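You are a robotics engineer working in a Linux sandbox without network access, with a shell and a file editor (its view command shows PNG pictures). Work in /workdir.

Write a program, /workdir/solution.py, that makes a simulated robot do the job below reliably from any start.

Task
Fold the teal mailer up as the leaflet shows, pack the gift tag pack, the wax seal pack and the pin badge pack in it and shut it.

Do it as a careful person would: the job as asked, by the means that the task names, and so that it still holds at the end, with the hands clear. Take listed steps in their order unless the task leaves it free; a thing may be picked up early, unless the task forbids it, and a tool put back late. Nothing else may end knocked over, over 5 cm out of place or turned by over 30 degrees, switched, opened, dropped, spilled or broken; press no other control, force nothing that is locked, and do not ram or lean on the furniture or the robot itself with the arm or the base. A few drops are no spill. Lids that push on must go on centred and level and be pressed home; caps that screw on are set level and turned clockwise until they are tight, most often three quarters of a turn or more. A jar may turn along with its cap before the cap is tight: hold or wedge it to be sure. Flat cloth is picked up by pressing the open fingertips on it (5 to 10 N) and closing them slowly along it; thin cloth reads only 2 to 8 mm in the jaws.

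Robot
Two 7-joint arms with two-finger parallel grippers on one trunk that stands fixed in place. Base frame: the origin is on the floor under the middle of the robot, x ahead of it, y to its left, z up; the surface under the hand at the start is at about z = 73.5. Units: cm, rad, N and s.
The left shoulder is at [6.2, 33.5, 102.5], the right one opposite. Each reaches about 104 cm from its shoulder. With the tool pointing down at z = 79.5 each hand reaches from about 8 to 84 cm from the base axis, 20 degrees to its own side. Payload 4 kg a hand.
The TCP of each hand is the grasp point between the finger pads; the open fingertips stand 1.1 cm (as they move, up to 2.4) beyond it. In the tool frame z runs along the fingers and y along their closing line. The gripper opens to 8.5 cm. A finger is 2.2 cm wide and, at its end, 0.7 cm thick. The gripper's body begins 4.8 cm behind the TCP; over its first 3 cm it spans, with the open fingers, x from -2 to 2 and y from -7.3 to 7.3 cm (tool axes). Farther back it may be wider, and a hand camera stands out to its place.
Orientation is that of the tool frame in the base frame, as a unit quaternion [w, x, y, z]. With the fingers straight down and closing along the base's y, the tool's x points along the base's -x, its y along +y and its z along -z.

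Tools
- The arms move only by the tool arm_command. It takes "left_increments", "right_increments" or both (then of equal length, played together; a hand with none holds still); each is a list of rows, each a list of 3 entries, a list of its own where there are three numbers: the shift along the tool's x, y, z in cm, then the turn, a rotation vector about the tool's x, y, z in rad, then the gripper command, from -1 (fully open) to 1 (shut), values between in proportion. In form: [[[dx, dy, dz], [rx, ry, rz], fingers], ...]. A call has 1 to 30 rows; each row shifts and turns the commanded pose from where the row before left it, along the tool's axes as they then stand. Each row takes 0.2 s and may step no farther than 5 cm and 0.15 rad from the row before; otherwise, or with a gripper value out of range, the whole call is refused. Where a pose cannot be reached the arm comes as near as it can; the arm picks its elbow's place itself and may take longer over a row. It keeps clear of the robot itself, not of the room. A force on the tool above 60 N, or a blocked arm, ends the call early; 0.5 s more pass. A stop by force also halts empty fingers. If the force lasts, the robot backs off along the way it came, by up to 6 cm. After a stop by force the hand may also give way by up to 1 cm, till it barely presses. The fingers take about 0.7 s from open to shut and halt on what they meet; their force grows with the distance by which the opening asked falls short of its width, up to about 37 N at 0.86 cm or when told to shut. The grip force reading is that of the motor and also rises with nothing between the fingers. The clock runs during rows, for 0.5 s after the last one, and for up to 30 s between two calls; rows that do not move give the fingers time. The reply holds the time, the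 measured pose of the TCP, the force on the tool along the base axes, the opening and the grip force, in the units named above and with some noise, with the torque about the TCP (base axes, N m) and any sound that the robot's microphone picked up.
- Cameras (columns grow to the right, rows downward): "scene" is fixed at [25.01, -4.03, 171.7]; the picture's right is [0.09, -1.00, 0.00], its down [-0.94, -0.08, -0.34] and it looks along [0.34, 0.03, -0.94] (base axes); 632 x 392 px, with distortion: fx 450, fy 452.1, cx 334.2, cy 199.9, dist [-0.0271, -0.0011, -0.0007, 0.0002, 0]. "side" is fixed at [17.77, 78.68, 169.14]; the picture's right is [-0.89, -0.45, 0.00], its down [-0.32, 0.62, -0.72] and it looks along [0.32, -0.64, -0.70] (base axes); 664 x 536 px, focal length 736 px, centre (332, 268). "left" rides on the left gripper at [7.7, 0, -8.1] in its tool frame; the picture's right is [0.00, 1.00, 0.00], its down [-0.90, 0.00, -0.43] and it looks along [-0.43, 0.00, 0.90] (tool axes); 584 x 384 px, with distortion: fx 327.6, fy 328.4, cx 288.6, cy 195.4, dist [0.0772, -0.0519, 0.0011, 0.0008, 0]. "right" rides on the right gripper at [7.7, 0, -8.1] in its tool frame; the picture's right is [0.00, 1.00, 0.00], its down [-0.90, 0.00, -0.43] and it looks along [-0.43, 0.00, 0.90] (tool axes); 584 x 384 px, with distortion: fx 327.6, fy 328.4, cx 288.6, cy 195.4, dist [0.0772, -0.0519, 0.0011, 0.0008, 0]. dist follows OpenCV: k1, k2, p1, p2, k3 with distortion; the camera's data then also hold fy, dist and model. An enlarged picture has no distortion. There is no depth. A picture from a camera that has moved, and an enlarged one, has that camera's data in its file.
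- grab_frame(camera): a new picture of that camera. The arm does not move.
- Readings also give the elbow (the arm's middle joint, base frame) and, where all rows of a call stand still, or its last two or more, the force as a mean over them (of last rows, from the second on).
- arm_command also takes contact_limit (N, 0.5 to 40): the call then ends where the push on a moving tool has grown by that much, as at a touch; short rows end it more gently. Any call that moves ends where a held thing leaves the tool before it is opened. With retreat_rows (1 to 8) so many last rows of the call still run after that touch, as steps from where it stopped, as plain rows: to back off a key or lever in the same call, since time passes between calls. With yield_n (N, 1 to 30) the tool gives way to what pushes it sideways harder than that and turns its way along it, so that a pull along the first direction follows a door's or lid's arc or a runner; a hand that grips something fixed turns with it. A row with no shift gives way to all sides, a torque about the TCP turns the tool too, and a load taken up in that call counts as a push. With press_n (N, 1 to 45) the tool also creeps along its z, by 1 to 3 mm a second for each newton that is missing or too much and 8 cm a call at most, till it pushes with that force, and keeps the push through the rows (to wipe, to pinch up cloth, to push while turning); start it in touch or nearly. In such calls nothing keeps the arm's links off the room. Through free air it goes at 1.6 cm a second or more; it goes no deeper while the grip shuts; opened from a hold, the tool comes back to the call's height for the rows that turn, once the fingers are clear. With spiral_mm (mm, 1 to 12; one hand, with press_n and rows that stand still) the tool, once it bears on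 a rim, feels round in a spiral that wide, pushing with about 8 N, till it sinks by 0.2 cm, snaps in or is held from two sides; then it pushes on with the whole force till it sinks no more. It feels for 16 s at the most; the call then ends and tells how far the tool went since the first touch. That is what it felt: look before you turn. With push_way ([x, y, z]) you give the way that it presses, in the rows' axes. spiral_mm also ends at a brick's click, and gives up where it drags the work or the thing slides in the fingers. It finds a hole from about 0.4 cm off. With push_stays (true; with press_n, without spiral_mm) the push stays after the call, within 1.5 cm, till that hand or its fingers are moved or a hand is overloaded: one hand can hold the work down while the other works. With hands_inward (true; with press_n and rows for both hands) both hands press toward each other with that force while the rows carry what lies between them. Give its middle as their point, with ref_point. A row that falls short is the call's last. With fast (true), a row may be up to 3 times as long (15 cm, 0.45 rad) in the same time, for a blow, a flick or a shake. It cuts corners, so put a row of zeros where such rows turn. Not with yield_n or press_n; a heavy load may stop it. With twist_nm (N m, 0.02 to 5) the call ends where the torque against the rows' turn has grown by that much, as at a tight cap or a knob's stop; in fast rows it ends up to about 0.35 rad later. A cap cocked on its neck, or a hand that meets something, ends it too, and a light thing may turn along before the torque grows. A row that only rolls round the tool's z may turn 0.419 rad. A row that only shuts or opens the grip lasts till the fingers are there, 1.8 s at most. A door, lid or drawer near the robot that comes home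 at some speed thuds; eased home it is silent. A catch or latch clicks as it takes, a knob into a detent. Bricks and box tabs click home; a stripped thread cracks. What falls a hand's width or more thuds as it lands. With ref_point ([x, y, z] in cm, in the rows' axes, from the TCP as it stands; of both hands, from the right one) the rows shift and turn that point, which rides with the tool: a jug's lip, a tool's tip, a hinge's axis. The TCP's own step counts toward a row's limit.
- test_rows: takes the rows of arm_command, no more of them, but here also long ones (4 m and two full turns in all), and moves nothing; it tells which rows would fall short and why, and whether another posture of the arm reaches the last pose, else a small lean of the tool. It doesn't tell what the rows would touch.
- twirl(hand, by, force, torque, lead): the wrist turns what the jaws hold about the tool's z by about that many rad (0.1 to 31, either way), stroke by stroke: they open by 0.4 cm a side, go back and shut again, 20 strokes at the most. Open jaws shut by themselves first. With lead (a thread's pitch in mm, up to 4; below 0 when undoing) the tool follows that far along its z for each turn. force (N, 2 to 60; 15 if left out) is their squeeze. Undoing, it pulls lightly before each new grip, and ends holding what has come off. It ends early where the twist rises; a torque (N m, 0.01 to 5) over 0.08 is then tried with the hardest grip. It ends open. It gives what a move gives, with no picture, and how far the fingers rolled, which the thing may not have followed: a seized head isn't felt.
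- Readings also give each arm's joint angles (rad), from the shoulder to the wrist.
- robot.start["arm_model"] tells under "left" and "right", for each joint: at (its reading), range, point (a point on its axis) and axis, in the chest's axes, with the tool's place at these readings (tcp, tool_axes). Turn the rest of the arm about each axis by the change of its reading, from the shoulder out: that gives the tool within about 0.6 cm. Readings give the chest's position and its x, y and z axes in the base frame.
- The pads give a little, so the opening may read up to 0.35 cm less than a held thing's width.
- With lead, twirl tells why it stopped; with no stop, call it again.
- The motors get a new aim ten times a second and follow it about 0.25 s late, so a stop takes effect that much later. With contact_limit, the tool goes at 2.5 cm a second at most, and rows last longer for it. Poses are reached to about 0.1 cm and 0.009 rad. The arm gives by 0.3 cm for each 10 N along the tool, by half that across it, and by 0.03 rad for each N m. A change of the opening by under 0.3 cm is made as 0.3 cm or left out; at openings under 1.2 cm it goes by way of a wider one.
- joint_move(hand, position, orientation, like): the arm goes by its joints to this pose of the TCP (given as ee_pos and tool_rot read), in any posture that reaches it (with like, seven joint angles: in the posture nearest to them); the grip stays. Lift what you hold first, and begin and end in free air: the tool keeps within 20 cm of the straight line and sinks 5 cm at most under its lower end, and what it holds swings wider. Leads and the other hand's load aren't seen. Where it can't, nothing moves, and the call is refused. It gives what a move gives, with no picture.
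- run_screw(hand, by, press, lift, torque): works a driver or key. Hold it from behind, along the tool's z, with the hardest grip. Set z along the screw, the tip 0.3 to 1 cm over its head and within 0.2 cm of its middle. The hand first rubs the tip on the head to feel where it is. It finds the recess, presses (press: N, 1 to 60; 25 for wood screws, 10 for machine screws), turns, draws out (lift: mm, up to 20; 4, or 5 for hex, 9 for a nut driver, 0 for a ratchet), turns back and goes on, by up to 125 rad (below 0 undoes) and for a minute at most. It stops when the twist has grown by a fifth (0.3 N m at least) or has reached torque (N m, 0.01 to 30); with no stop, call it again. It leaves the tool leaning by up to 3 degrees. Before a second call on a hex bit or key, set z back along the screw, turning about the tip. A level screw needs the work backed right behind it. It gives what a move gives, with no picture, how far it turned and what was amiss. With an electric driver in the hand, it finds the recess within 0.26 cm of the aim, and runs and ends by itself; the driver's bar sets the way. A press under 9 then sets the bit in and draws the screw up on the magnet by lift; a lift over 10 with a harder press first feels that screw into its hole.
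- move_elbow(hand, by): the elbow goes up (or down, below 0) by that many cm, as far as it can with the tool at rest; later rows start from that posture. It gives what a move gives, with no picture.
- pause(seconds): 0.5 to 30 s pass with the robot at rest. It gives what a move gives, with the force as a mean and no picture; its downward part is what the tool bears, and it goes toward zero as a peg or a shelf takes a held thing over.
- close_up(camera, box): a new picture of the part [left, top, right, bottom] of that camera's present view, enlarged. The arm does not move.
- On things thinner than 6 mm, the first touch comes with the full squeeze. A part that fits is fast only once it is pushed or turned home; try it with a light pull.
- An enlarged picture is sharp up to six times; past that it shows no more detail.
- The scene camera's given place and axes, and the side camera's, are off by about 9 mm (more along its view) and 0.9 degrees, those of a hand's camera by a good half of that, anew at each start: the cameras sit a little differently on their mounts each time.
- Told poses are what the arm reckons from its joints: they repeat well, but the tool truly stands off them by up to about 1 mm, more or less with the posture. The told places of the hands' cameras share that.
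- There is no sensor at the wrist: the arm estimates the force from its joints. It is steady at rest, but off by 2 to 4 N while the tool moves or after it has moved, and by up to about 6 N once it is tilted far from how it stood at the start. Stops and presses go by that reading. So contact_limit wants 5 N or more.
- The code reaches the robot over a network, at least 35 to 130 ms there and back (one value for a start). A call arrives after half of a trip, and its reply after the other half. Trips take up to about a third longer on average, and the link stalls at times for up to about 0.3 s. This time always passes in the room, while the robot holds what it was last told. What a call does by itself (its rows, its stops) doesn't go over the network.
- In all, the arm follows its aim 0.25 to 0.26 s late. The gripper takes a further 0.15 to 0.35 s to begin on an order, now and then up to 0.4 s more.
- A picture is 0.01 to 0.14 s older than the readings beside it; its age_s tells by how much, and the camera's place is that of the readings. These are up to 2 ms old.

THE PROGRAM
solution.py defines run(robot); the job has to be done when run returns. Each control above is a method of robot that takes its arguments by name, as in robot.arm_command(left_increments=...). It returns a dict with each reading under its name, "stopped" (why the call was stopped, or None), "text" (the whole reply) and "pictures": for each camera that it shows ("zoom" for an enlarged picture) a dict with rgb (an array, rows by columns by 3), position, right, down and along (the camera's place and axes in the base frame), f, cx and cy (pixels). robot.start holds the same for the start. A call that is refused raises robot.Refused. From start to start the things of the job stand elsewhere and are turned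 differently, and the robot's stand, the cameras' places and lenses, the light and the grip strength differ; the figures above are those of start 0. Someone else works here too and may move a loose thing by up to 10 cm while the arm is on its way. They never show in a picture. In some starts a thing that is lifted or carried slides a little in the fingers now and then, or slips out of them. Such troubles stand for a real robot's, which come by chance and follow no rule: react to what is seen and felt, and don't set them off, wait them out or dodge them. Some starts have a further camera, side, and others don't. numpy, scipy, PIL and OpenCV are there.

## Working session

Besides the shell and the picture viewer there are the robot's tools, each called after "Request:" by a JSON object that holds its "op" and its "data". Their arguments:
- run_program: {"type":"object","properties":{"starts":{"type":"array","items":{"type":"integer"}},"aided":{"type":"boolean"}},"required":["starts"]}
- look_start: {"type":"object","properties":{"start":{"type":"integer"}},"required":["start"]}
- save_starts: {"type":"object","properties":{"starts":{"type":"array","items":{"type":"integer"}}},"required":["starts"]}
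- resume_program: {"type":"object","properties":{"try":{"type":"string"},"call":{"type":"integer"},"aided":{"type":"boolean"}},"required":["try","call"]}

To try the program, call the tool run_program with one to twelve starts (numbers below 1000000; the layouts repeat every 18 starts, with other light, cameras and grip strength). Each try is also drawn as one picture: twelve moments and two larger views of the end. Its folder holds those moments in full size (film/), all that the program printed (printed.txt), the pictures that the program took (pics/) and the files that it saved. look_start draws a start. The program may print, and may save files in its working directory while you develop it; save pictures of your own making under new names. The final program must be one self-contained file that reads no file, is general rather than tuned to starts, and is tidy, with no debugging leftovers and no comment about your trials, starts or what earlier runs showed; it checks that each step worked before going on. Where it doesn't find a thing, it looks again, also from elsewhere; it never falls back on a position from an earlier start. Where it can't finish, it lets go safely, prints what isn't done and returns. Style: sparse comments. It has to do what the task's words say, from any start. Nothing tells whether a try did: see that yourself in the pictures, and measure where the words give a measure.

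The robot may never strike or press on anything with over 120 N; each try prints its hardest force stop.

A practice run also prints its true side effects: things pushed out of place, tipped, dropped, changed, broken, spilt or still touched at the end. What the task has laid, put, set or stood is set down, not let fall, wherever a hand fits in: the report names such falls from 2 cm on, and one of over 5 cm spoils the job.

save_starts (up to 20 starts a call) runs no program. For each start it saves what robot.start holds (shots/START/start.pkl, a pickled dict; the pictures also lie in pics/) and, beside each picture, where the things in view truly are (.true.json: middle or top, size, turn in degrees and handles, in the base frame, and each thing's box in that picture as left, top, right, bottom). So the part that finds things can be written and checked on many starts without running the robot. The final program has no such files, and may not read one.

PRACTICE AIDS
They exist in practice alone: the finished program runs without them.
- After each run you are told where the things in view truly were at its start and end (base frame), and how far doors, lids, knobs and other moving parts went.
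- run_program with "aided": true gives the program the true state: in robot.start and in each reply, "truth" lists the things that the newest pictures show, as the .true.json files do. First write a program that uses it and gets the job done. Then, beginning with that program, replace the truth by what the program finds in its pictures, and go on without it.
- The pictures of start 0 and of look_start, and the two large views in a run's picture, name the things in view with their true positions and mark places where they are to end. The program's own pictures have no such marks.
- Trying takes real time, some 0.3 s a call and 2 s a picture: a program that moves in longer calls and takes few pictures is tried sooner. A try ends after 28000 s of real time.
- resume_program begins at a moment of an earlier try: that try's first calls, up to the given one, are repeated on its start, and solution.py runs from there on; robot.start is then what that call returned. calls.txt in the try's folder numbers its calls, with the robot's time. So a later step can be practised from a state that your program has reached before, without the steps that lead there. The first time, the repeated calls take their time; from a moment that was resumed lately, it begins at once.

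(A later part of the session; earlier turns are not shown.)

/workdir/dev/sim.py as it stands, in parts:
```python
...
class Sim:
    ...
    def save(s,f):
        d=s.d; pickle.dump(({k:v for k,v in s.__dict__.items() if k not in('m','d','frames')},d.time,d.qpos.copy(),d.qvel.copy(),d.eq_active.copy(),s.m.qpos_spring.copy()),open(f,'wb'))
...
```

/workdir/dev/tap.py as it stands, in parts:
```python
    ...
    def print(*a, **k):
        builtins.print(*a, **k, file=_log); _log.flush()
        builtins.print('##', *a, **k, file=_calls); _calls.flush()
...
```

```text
truly, at the end (base frame, cm): teal mailer middle [49.7, -7.0, 73.6], turned -90.0 degrees; gift tag pack middle [50.1, -6.7, 74.6], turned 0.0 degrees; teal mailer inside top [50.1, -6.9, 73.8], turned -90.0 degrees; wax seal pack middle [50.1, -7.2, 76.2], turned 1.0 degrees; pin badge pack middle [50.2, -7.2, 77.8], turned 0.0 degrees; teal mailer right wall top middle [49.8, -16.0, 80.0], turned to 80.6 degrees (shut 90.0, open 0.0); teal mailer left wall top middle [49.6, 2.1, 80.0], turned to 81.6 degrees (shut 90.0, open 0.0); teal mailer right outer wall middle [49.8, -16.3, 76.8], turned to 89.6 degrees (shut 90.0, open 0.0); teal mailer left outer wall middle [49.6, 2.4, 76.8], turned to 89.6 degrees (shut 90.0, open 0.0); teal mailer right front ear middle [46.4, -16.0, 76.7], turned to 89.5 degrees (shut 90.0, open 0.0); teal mailer right inner wall middle [49.8, -15.6, 77.0], turned to 98.6 degrees (shut 90.0, open 0.0); teal mailer left front ear middle [46.3, 2.0, 76.7], turned to 89.5 degrees (shut 90.0, open 0.0); teal mailer left inner wall middle [49.6, 1.7, 76.9], turned to 97.7 degrees (shut 90.0, open 0.0); teal mailer left lid wing middle [49.7, 1.2, 77.4], turned to 91.2 degrees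 (shut 90.0, open 0.0); teal mailer right lid wing middle [49.8, -14.6, 77.4], turned to 102.8 degrees (shut 90.0, open 0.0); teal mailer left back ear middle [52.8, 2.1, 76.6], turned to 89.5 degrees (shut 90.0, open 0.0)
truly, parts that move: teal mailer right front ear turns from 90 (shut) to 0 (open) degrees: -0 at the start, -44 to 172 on the way, 89.5 at the end; teal mailer right inner wall turns from 90 (shut) to 0 (open) degrees: 0 at the start, 0 to 98.8 on the way, 98.6 at the end; teal mailer right wall top turns from 90 (shut) to 0 (open) degrees: 0 at the start, -0.2 to 98.4 on the way, 80.6 at the end; teal mailer right outer wall turns from 90 (shut) to 0 (open) degrees: -0 at the start, -0.1 to 91 on the way, 89.6 at the end; teal mailer left front ear turns from 90 (shut) to 0 (open) degrees: -0 at the start, -44 to 172 on the way, 89.5 at the end; teal mailer left wall top turns from 90 (shut) to 0 (open) degrees: 0 at the start, 0 to 99.3 on the way, 81.6 at the end; teal mailer left inner wall turns from 90 (shut) to 0 (open) degrees: 0 at the start, 0 to 100.2 on the way, 97.7 at the end; teal mailer left outer wall turns from 90 (shut) to 0 (open) degrees: -0 at the start, -9.3 to 90.4 on the way, 89.6 at the end

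start 55: the program ran to its end; ended at 519 s after 335 calls; force stops 0; side effects: none; picture: runs/031_start55/film.png
truly, at the start (base frame, cm): teal mailer middle [61.4, 2.6, 73.6], turned -65.0 degrees; gift tag pack middle [55.3, 30.1, 74.3], turned 140.0 degrees; teal mailer inside top [61.7, 2.8, 73.8], turned -65.0 degrees; wax seal pack middle [48.6, -21.6, 74.3], turned 86.0 degrees; pin badge pack middle [71.2, -25.1, 74.3], turned 167.0 degrees; teal mailer right front ear middle [58.3, -11.7, 73.6], turned to -0.0 degrees (shut 90.0, open 0.0); teal mailer left inner wall middle [53.1, 20.2, 73.6], turned to 0.0 degrees (shut 90.0, open 0.0); teal mailer left wall top middle [54.6, 17.1, 73.6], turned to 0.0 degrees (shut 90.0, open 0.0); teal mailer front wall middle [53.2, -1.3, 73.6], turned to 0.0 degrees (shut 90.0, open 0.0); teal mailer left outer wall middle [56.1, 13.9, 73.6], turned to -0.0 degrees (shut 90.0, open 0.0); teal mailer right wall top middle [68.2, -11.9, 73.6], turned to 0.0 degrees (shut 90.0, open 0.0); teal mailer right outer wall middle [66.7, -8.7, 73.6], turned to -0.0 degrees (shut 90.0, open 0.0); teal mailer right inner wall middle [69.7, -15.0, 73.6], turned to 0.0 degrees (shut 90.0, open 0.0); teal mailer left front ear middle [48.4, 9.3, 73.6], turned to -0.0 degrees (shut 90.0, open 0.0); teal mailer left back ear middle [64.5, 16.9, 73.6], turned to 0.0 degrees (shut 90.0, open 0.0); folded white t-shirt middle [62.1, -45.9, 78.7], turned -90.0 degrees
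truly, at the end (base frame, cm): teal mailer middle [52.8, 2.1, 73.6], turned -90.0 degrees; gift tag pack middle [53.1, 2.4, 74.6], turned 0.0 degrees; teal mailer inside top [53.2, 2.1, 73.8], turned -90.0 degrees; wax seal pack middle [53.2, 1.9, 76.2], turned -180.0 degrees; pin badge pack middle [53.4, 2.2, 77.8], turned -179.0 degrees; teal mailer right wall top middle [52.8, -6.9, 80.0], turned to 80.4 degrees (shut 90.0, open 0.0); teal mailer left wall top middle [52.8, 11.1, 80.0], turned to 80.7 degrees (shut 90.0, open 0.0); teal mailer right outer wall middle [52.8, -7.3, 76.8], turned to 89.6 degrees (shut 90.0, open 0.0); teal mailer left outer wall middle [52.8, 11.4, 76.8], turned to 89.6 degrees (shut 90.0, open 0.0); teal mailer right inner wall middle [52.8, -6.6, 77.0], turned to 98.8 degrees (shut 90.0, open 0.0); teal mailer right front ear middle [49.5, -6.9, 76.7], turned to 89.5 degrees (shut 90.0, open 0.0); teal mailer left front ear middle [49.5, 11.1, 76.7], turned to 89.5 degrees (shut 90.0, open 0.0); teal mailer left inner wall middle [52.8, 10.7, 77.0], turned to 98.5 degrees (shut 90.0, open 0.0); teal mailer right lid wing middle [52.8, -5.6, 77.4], turned to 102.8 degrees (shut 90.0, open 0.0); teal mailer right back ear middle [56.0, -6.9, 76.6], turned to 89.5 degrees (shut 90.0, open 0.0); teal mailer left lid wing middle [52.8, 10.2, 77.4], turned to 92.6 degrees (shut 90.0, open 0.0)
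truly, parts that move: teal mailer right front ear turns from 90 (shut) to 0 (open) degrees: -0 at the start, -42.1 to 172 on the way, 89.5 at the end; teal mailer left inner wall turns from 90 (shut) to 0 (open) degrees: 0 at the start, 0 to 109.5 on the way, 98.5 at the end; teal mailer left wall top turns from 90 (shut) to 0 (open) degrees: 0 at the start, 0 to 98.5 on the way, 80.7 at the end; teal mailer front wall turns from 90 (shut) to 0 (open) degrees: 0 at the start, 0 to 153.3 on the way, 89.2 at the end; teal mailer left outer wall turns from 90 (shut) to 0 (open) degrees: -0 at the start, -11.1 to 90.4 on the way, 89.6 at the end; teal mailer right wall top turns from 90 (shut) to 0 (open) degrees: 0 at the start, -0.5 to 99.4 on the way, 80.4 at the end; teal mailer right outer wall turns from 90 (shut) to 0 (open) degrees: -0 at the start, -0.1 to 90.6 on the way, 89.6 at the end; teal mailer right inner wall turns from 90 (shut) to 0 (open) degrees: 0 at the start, 0 to 110.7 on the way, 98.8 at the end

start 48: the program ran to its end; ended at 474 s after 294 calls; force stops 0; side effects: none; picture: runs/031_start48/film.png
truly, at the start (base frame, cm): teal mailer middle [59.0, -0.1, 73.6], turned -110.0 degrees; gift tag pack middle [78.3, 25.8, 74.3], turned -11.0 degrees; teal mailer inside top [59.4, -0.3, 73.8], turned -110.0 degrees; wax seal pack middle [64.7, -27.6, 74.3], turned -43.0 degrees; pin badge pack middle [79.2, -24.2, 74.3], turned 23.0 degrees; teal mailer left front ear middle [54.7, 13.8, 73.6], turned to -0.0 degrees (shut 90.0, open 0.0); teal mailer left outer wall middle [63.3, 11.6, 73.6], turned to -0.0 degrees (shut 90.0, open 0.0); teal mailer left wall top middle [64.5, 14.9, 73.6], turned to 0.0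 degrees (shut 90.0, open 0.0); teal mailer front wall middle [50.5, 3.0, 73.6], turned to 0.0 degrees (shut 90.0, open 0.0); teal mailer left inner wall middle [65.7, 18.1, 73.6], turned to 0.0 degrees (shut 90.0, open 0.0); teal mailer right inner wall middle [52.3, -18.4, 73.6], turned to 0.0 degrees (shut 90.0, open 0.0); teal mailer right wall top middle [53.5, -15.1, 73.6], turned to 0.0 degrees (shut 90.0, open 0.0); teal mailer right front ear middle [46.6, -8.0, 73.6], turned to -0.0 degrees (shut 90.0, open 0.0); teal mailer left back ear middle [71.4, 7.7, 73.6], turned to 0.0 degrees (shut 90.0, open 0.0); teal mailer right outer wall middle [54.7, -11.9, 73.6], turned to -0.0 degrees (shut 90.0, open 0.0); teal mailer back wall middle [67.5, -3.3, 73.6], turned to -0.0 degrees (shut 90.0, open 0.0)
truly, at the end (base frame, cm): teal mailer middle [53.2, -0.5, 73.6], turned -91.0 degrees; gift tag pack middle [53.8, -0.3, 74.6], turned -1.0 degrees; teal mailer inside top [53.6, -0.5, 73.8], turned -91.0 degrees; wax seal pack middle [53.5, -0.7, 76.2], turned 0.0 degrees; pin badge pack middle [53.4, -0.8, 77.8], turned 180.0 degrees; teal mailer left wall top middle [53.3, 8.6, 80.0], turned to 80.6 degrees (shut 90.0, open 0.0); teal mailer right wall top middle [53.1, -9.5, 80.0], turned to 80.8 degrees (shut 90.0, open 0.0); teal mailer left outer wall middle [53.3, 8.9, 76.8], turned to 89.6 degrees (shut 90.0, open 0.0); teal mailer right outer wall middle [53.1, -9.8, 76.8], turned to 89.6 degrees (shut 90.0, open 0.0); teal mailer left front ear middle [50.0, 8.6, 76.7], turned to 89.5 degrees (shut 90.0, open 0.0); teal mailer left inner wall middle [53.3, 8.2, 77.0], turned to 98.6 degrees (shut 90.0, open 0.0); teal mailer left lid wing middle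 [53.4, 7.7, 77.4], turned to 91.7 degrees (shut 90.0, open 0.0); teal mailer right front ear middle [49.8, -9.4, 76.7], turned to 89.5 degrees (shut 90.0, open 0.0); teal mailer right inner wall middle [53.1, -9.1, 77.0], turned to 98.5 degrees (shut 90.0, open 0.0); teal mailer left back ear middle [56.5, 8.5, 76.6], turned to 89.5 degrees (shut 90.0, open 0.0); teal mailer right lid wing middle [53.2, -8.1, 77.4], turned to 102.9 degrees (shut 90.0, open 0.0)
truly, parts that move: teal mailer left front ear turns from 90 (shut) to 0 (open) degrees: -0 at the start, -43 to 172 on the way, 89.5 at the end; teal mailer left outer wall turns from 90 (shut) to 0 (open) degrees: -0 at the start, -8.8 to 90.4 on the way, 89.6 at the end; teal mailer left wall top turns from 90 (shut) to 0 (open) degrees: 0 at the start, 0 to 99.5 on the way, 80.6 at the end; teal mailer front wall turns from 90 (shut) to 0 (open) degrees: 0 at the start, 0 to 153.7 on the way, 89.3 at the end; teal mailer left inner wall turns from 90 (shut) to 0 (open) degrees: 0 at the start, 0 to 110.6 on the way, 98.6 at the end; teal mailer right inner wall turns from 90 (shut) to 0 (open) degrees: 0 at the start, 0 to 110.5 on the way, 98.5 at the end; teal mailer right wall top turns from 90 (shut) to 0 (open) degrees: 0 at the start, -3.9 to 98.2 on the way, 80.8 at the end; teal mailer right front ear turns from 90 (shut) to 0 (open) degrees: -0 at the start, -43 to 171.1 on the way, 89.5 at the end

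start 57: the program ran to its end; ended at 556 s after 320 calls; force stops 0; side effects: none; picture: runs/031_start57/film.png
truly, at the start (base frame, cm): teal mailer middle [54.8, -1.0, 73.6], turned -91.0 degrees; gift tag pack middle [45.9, 23.4, 74.3], turned 98.0 degrees; teal mailer inside top [55.2, -1.0, 73.8], turned -91.0 degrees; wax seal pack middle [45.0, -24.2, 74.3], turned 81.0 degrees; pin badge pack middle [75.5, -23.2, 74.3], turned 86.0 degrees; teal mailer right inner wall middle [54.4, -20.4, 73.6], turned to 0.0 degrees (shut 90.0, open 0.0); folded white t-shirt middle [57.1, -45.9, 78.7], turned -90.0 degrees; teal mailer left inner wall middle [55.2, 18.4, 73.6], turned to 0.0 degrees (shut 90.0, open 0.0); teal mailer left wall top middle [55.1, 15.0, 73.6], turned to 0.0 degrees (shut 90.0, open 0.0); teal mailer right wall top middle [54.4, -17.0, 73.6], turned to 0.0 degrees (shut 90.0, open 0.0); teal mailer left outer wall middle [55.1, 11.5, 73.6], turned to -0.0 degrees (shut 90.0, open 0.0); teal mailer left front ear middle [46.1, 10.8, 73.6], turned to -0.0 degrees (shut 90.0, open 0.0); teal mailer right front ear middle [45.6, -12.4, 73.6], turned to -0.0 degrees (shut 90.0, open 0.0); folded white t-shirt middle [57.7, -46.5, 76.6], turned -89.0 degrees; teal mailer right outer wall middle [54.5, -13.5, 73.6], turned to -0.0 degrees (shut 90.0, open 0.0); folded white t-shirt middle [58.0, -46.0, 74.5], turned -91.0 degrees
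truly, at the end (base frame, cm): teal mailer middle [51.7, -4.9, 73.6], turned -91.0 degrees; gift tag pack middle [52.6, -4.6, 74.6], turned -3.0 degrees; teal mailer inside top [52.1, -4.9, 73.8], turned -91.0 degrees; wax seal pack middle [52.5, -4.9, 76.2], turned 177.0 degrees; teal mailer left wall top middle [51.9, 4.1, 80.0], turned to 80.5 degrees (shut 90.0, open 0.0); teal mailer right wall top middle [51.6, -14.0, 80.0], turned to 79.6 degrees (shut 90.0, open 0.0); teal mailer left outer wall middle [51.9, 4.4, 76.8], turned to 89.6 degrees (shut 90.0, open 0.0); teal mailer right outer wall middle [51.6, -14.3, 76.8], turned to 89.7 degrees (shut 90.0, open 0.0); teal mailer right front ear middle [48.3, -13.9, 76.7], turned to 89.5 degrees (shut 90.0, open 0.0); teal mailer left front ear middle [48.6, 4.1, 76.7], turned to 89.5 degrees (shut 90.0, open 0.0); teal mailer left inner wall middle [51.9, 3.7, 77.0], turned to 98.8 degrees (shut 90.0, open 0.0); teal mailer right inner wall middle [51.6, -13.6, 77.0], turned to 99.6 degrees (shut 90.0, open 0.0); teal mailer left lid wing middle [51.9, 2.7, 77.4], turned to 103.2 degrees (shut 90.0, open 0.0); teal mailer right lid wing middle [51.7, -12.6, 77.4], turned to 103.3 degrees (shut 90.0, open 0.0); teal mailer left back ear middle [55.1, 4.0, 76.6], turned to 89.5 degrees (shut 90.0, open 0.0); teal mailer right back ear middle [54.8, -14.0, 76.6], turned to 89.5 degrees (shut 90.0, open 0.0)
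truly, parts that move: teal mailer right inner wall turns from 90 (shut) to 0 (open) degrees: 0 at the start, 0 to 110 on the way, 99.6 at the end; teal mailer left inner wall turns from 90 (shut) to 0 (open) degrees: 0 at the start, 0 to 110.6 on the way, 98.8 at the end; teal mailer left wall top turns from 90 (shut) to 0 (open) degrees: 0 at the start, 0 to 99.5 on the way, 80.5 at the end; teal mailer right wall top turns from 90 (shut) to 0 (open) degrees: 0 at the start, -0.6 to 98.5 on the way, 79.6 at the end; teal mailer left outer wall turns from 90 (shut) to 0 (open) degrees: -0 at the start, -9.5 to 90.4 on the way, 89.6 at the end; teal mailer left front ear turns from 90 (shut) to 0 (open) degrees: -0 at the start, -46.5 to 172 on the way, 89.5 at the end; teal mailer right front ear turns from 90 (shut) to 0 (open) degrees: -0 at the start, -46.5 to 171.3 on the way, 89.5 at the end; teal mailer right outer wall turns from 90 (shut) to 0 (open) degrees: -0 at the start, -0.1 to 90.9 on the way, 89.7 at the end

start 59: the program ran to its end; ended at 463 s after 300 calls; force stops 0; side effects: none; picture: runs/031_start59/film.png
truly, at the start (base frame, cm): teal mailer middle [54.4, 0.6, 73.6], turned -115.0 degrees; gift tag pack middle [50.4, 27.6, 74.3], turned -156.0 degrees; teal mailer inside top [54.8, 0.5, 73.8], turned -115.0 degrees; wax seal pack middle [64.9, -25.0, 74.3], turned 179.0 degrees; pin badge pack middle [81.4, -25.2, 74.3], turned -20.0 degrees; folded white t-shirt middle [57.1, -45.9, 78.7], turned -90.0 degrees; teal mailer right inner wall middle [46.3, -17.0, 73.6], turned to 0.0 degrees (shut 90.0, open 0.0); folded white t-shirt middle [57.7, -46.5, 76.6], turned -89.0 degrees; teal mailer right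 wall top middle [47.7, -13.9, 73.6], turned to 0.0 degrees (shut 90.0, open 0.0); teal mailer left front ear middle [51.2, 14.9, 73.6], turned to -0.0 degrees (shut 90.0, open 0.0); folded white t-shirt middle [58.0, -46.0, 74.5], turned -91.0 degrees; teal mailer right back ear middle [57.7, -13.7, 73.6], turned to 0.0 degrees (shut 90.0, open 0.0); teal mailer right outer wall middle [49.2, -10.7, 73.6], turned to -0.0 degrees (shut 90.0, open 0.0); teal mailer left wall top middle [61.1, 15.1, 73.6], turned to 0.0 degrees (shut 90.0, open 0.0); teal mailer left inner wall middle [62.5, 18.3, 73.6], turned to 0.0 degrees (shut 90.0, open 0.0); teal mailer left outer wall middle [59.6, 12.0, 73.6], turned to -0.0 degrees (shut 90.0, open 0.0)
truly, at the end (base frame, cm): teal mailer middle [49.7, -0.2, 73.6], turned -90.0 degrees; gift tag pack middle [50.4, 0.2, 74.6], turned 180.0 degrees; teal mailer inside top [50.1, -0.2, 73.8], turned -90.0 degrees; wax seal pack middle [50.3, -0.3, 76.2], turned -180.0 degrees; pin badge pack middle [50.2, -0.4, 77.8], turned 1.0 degrees; teal mailer right wall top middle [49.8, -9.2, 80.0], turned to 79.8 degrees (shut 90.0, open 0.0); teal mailer left wall top middle [49.6, 8.8, 80.0], turned to 80.2 degrees (shut 90.0, open 0.0); teal mailer left outer wall middle [49.6, 9.2, 76.8], turned to 89.6 degrees (shut 90.0, open 0.0); teal mailer right outer wall middle [49.8, -9.5, 76.8], turned to 89.6 degrees (shut 90.0, open 0.0); teal mailer right front ear middle [46.5, -9.2, 76.7], turned to 89.5 degrees (shut 90.0, open 0.0); teal mailer right inner wall middle [49.8, -8.8, 77.0], turned to 99.5 degrees (shut 90.0, open 0.0); teal mailer left inner wall middle [49.6, 8.4, 77.0], turned to 99.1 degrees (shut 90.0, open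 0.0); teal mailer left front ear middle [46.3, 8.8, 76.7], turned to 89.5 degrees (shut 90.0, open 0.0); teal mailer left lid wing middle [49.7, 8.0, 77.4], turned to 90.9 degrees (shut 90.0, open 0.0); teal mailer right lid wing middle [49.8, -7.9, 77.4], turned to 102.7 degrees (shut 90.0, open 0.0); teal mailer left back ear middle [52.8, 8.8, 76.6], turned to 89.5 degrees (shut 90.0, open 0.0)
truly, parts that move: teal mailer right inner wall turns from 90 (shut) to 0 (open) degrees: 0 at the start, 0 to 103.5 on the way, 99.5 at the end; teal mailer right wall top turns from 90 (shut) to 0 (open) degrees: 0 at the start, -0.9 to 98.3 on the way, 79.8 at the end; teal mailer left front ear turns from 90 (shut) to 0 (open) degrees: -0 at the start, -43.1 to 172 on the way, 89.5 at the end; teal mailer right back ear turns from 90 (shut) to 0 (open) degrees: 0 at the start, -33.7 to 168.9 on the way, 89.5 at the end; teal mailer right outer wall turns from 90 (shut) to 0 (open) degrees: -0 at the start, -0.1 to 90.8 on the way, 89.6 at the end; teal mailer left wall top turns from 90 (shut) to 0 (open) degrees: 0 at the start, 0 to 99.5 on the way, 80.2 at the end; teal mailer left inner wall turns from 90 (shut) to 0 (open) degrees: 0 at the start, 0 to 109.2 on the way, 99.1 at the end; teal mailer left outer wall turns from 90 (shut) to 0 (open) degrees: -0 at the start, -10.3 to 90.4 on the way, 89.6 at the end
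```

```bash
cd /workdir; ./R 031; ls runs/031_start57 runs/031_start57/film; cat runs/031_start57/printed.txt | tail -30
```

```text
## runs/031_start48: The mailer is folded, packed and shut.;
## runs/031_start54: Trouble: no room beside the pack;The mailer is folded, packed and shut.;
## runs/031_start55: Trouble: stopped in row 6 (right hand): the held thing left the tool; the commanded pose is now the measured o;Trouble: no hold of the pack;The mailer is folded, packed and shut.;
## runs/031_start56: The mailer is folded, packed and shut.;
## runs/031_start57: Trouble: a flap of the lid is not folded;The mailer is folded, packed and shut.;
## runs/031_start59: The mailer is folded, packed and shut.;
## runs/031_start61: Trouble: stopped in row 5 (left hand): the held thing left the tool; the commanded pose is now the measured on;Trouble: no hold of the pack;The mailer is folded, packed and shut.;
## runs/031_start67: The mailer is folded, packed and shut.;
## runs/031_start68: The mailer is folded, packed and shut.;
## runs/031_start70: Trouble: no hold of the pack;The mailer is folded, packed and shut.;
runs/031_start57:
calls.txt
calls_full.txt
film
film.png
log.txt
pics
printed.txt
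solution.py
v006.pkl
v011.pkl
v014.pkl
v021.pkl
v025.pkl
v028.pkl
v039.pkl
v042.pkl
v053.pkl
v063.pkl
v076.pkl
v088.pkl
v100.pkl
v107.pkl
v114.pkl
v126.pkl
v133.pkl
v147.pkl
v171.pkl
v181.pkl
v203.pkl
v206.pkl
v214.pkl
v223.pkl
v226.pkl
v234.pkl
v243.pkl
v246.pkl
v254.pkl
v263.pkl
v279.pkl
v287.pkl
v303.pkl
v320.pkl

runs/031_start57/film:
00_0s.png
01_34s.png
02_76s.png
03_102s.png
04_165s.png
05_198s.png
06_289s.png
07_347s.png
08_409s.png
09_467s.png
10_527s.png
11_556s.png
```

View /workdir/runs/031_start57/film.png

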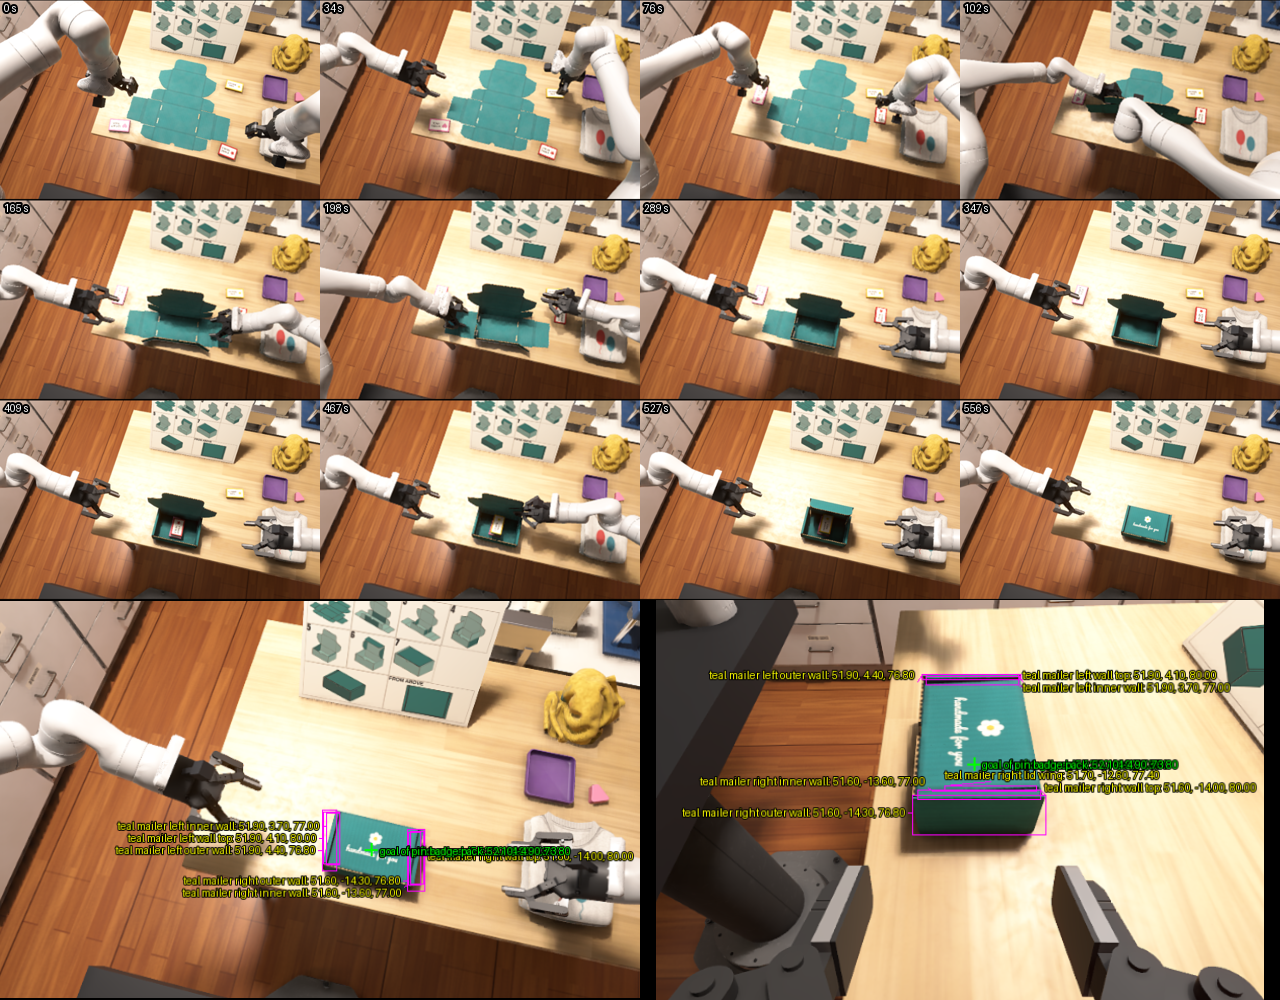

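```bash
cd /workdir; tail -25 runs/031_start57/log.txt | cut -c1-330; python3 - <<'E'
from PIL import Image
import glob
fs=sorted(glob.glob('runs/031_start57/pics/*.png'))[-9:]
print(fs)
ims=[Image.open(f).convert('RGB') for f in fs]
W=Image.new('RGB',(640*3,392*3))
for i,im in enumerate(ims): W.paste(im,(640*(i%3),392*(i//3)))
W.save('v/s57.png')
E
```

```text
look #214 t=363 [49.4 -1.2 -0.8] 0.00  err[nan nan nan] 
  #217 stow.lower  stopped in row 6 (left hand): the force on the tool changed by as much as was asked; the commanded pose now lies on the row's line, as far along as the tool got / 
look #223 t=379 [49.4 -1.5 -0.2] 0.00  err[nan nan nan] 
  spot #223 pack gif [50.2 -1.2] 178 
== pack ('wax seal pack',) #223 t=379
  spot #226 approach wax [ 62.  -27.6] 0 
look #234 t=393 [49.5 -1.6  0.3] 0.00  err[nan nan nan] 
  #237 stow.lower  stopped in row 7 (right hand): the force on the tool changed by as much as was asked; the commanded pose now lies on the row's line, as far along as the tool got / 
look #243 t=408 [49.6 -1.5  0.1] 0.00  err[nan nan nan] 
  spot #243 pack wax [50.3 -1.6] 0 
== pack ('pin badge pack',) #243 t=408
  spot #246 approach pin [ 72.1 -24.1] 100 
look #254 t=424 [49.6 -1.6  0.5] 0.00  err[nan nan nan] 
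  #257 stow.lower  stopped in row 6 (right hand): the force on the tool changed by as much as was asked; the commanded pose now lies on the row's line, as far along as the tool got / 
look #263 t=440 [49.6 -1.5  0. ] 0.00  err[nan nan nan] 
  spot #263 pack pin [50.3 -1.6] 0 
== flaps  #263 t=440
look #279 t=477 [50.  -1.8 -0.8] 0.00 tf=9 llw=95 rlw=100 err[nan nan nan] 
Trouble: a flap of the lid is not folded
look #287 t=489 [50.1 -1.8 -0.5] 0.00 tf=40 llw=90 rlw=100 err[nan nan nan] 
look #303 t=527 [51.1 -4.9 -1.2] 0.00 tf=50 llw=125 rlw=115 err[nan nan nan] 
== close  #303 t=527
look #320 t=555 [51.8 -4.9 -0.8] 0.00 lid=85 tf=85 err[nan nan nan] 
The mailer is folded, packed and shut.
end 555.2 
['runs/031_start57/pics/317_left.png', 'runs/031_start57/pics/318_right.png', 'runs/031_start57/pics/319_scene.png', 'runs/031_start57/pics/334_left.png', 'runs/031_start57/pics/335_right.png', 'runs/031_start57/pics/336_scene.png', 'runs/031_start57/pics/352_left.png', 'runs/031_start57/pics/353_right.png', 'runs/031_start57/pics/354_scene.png']
```

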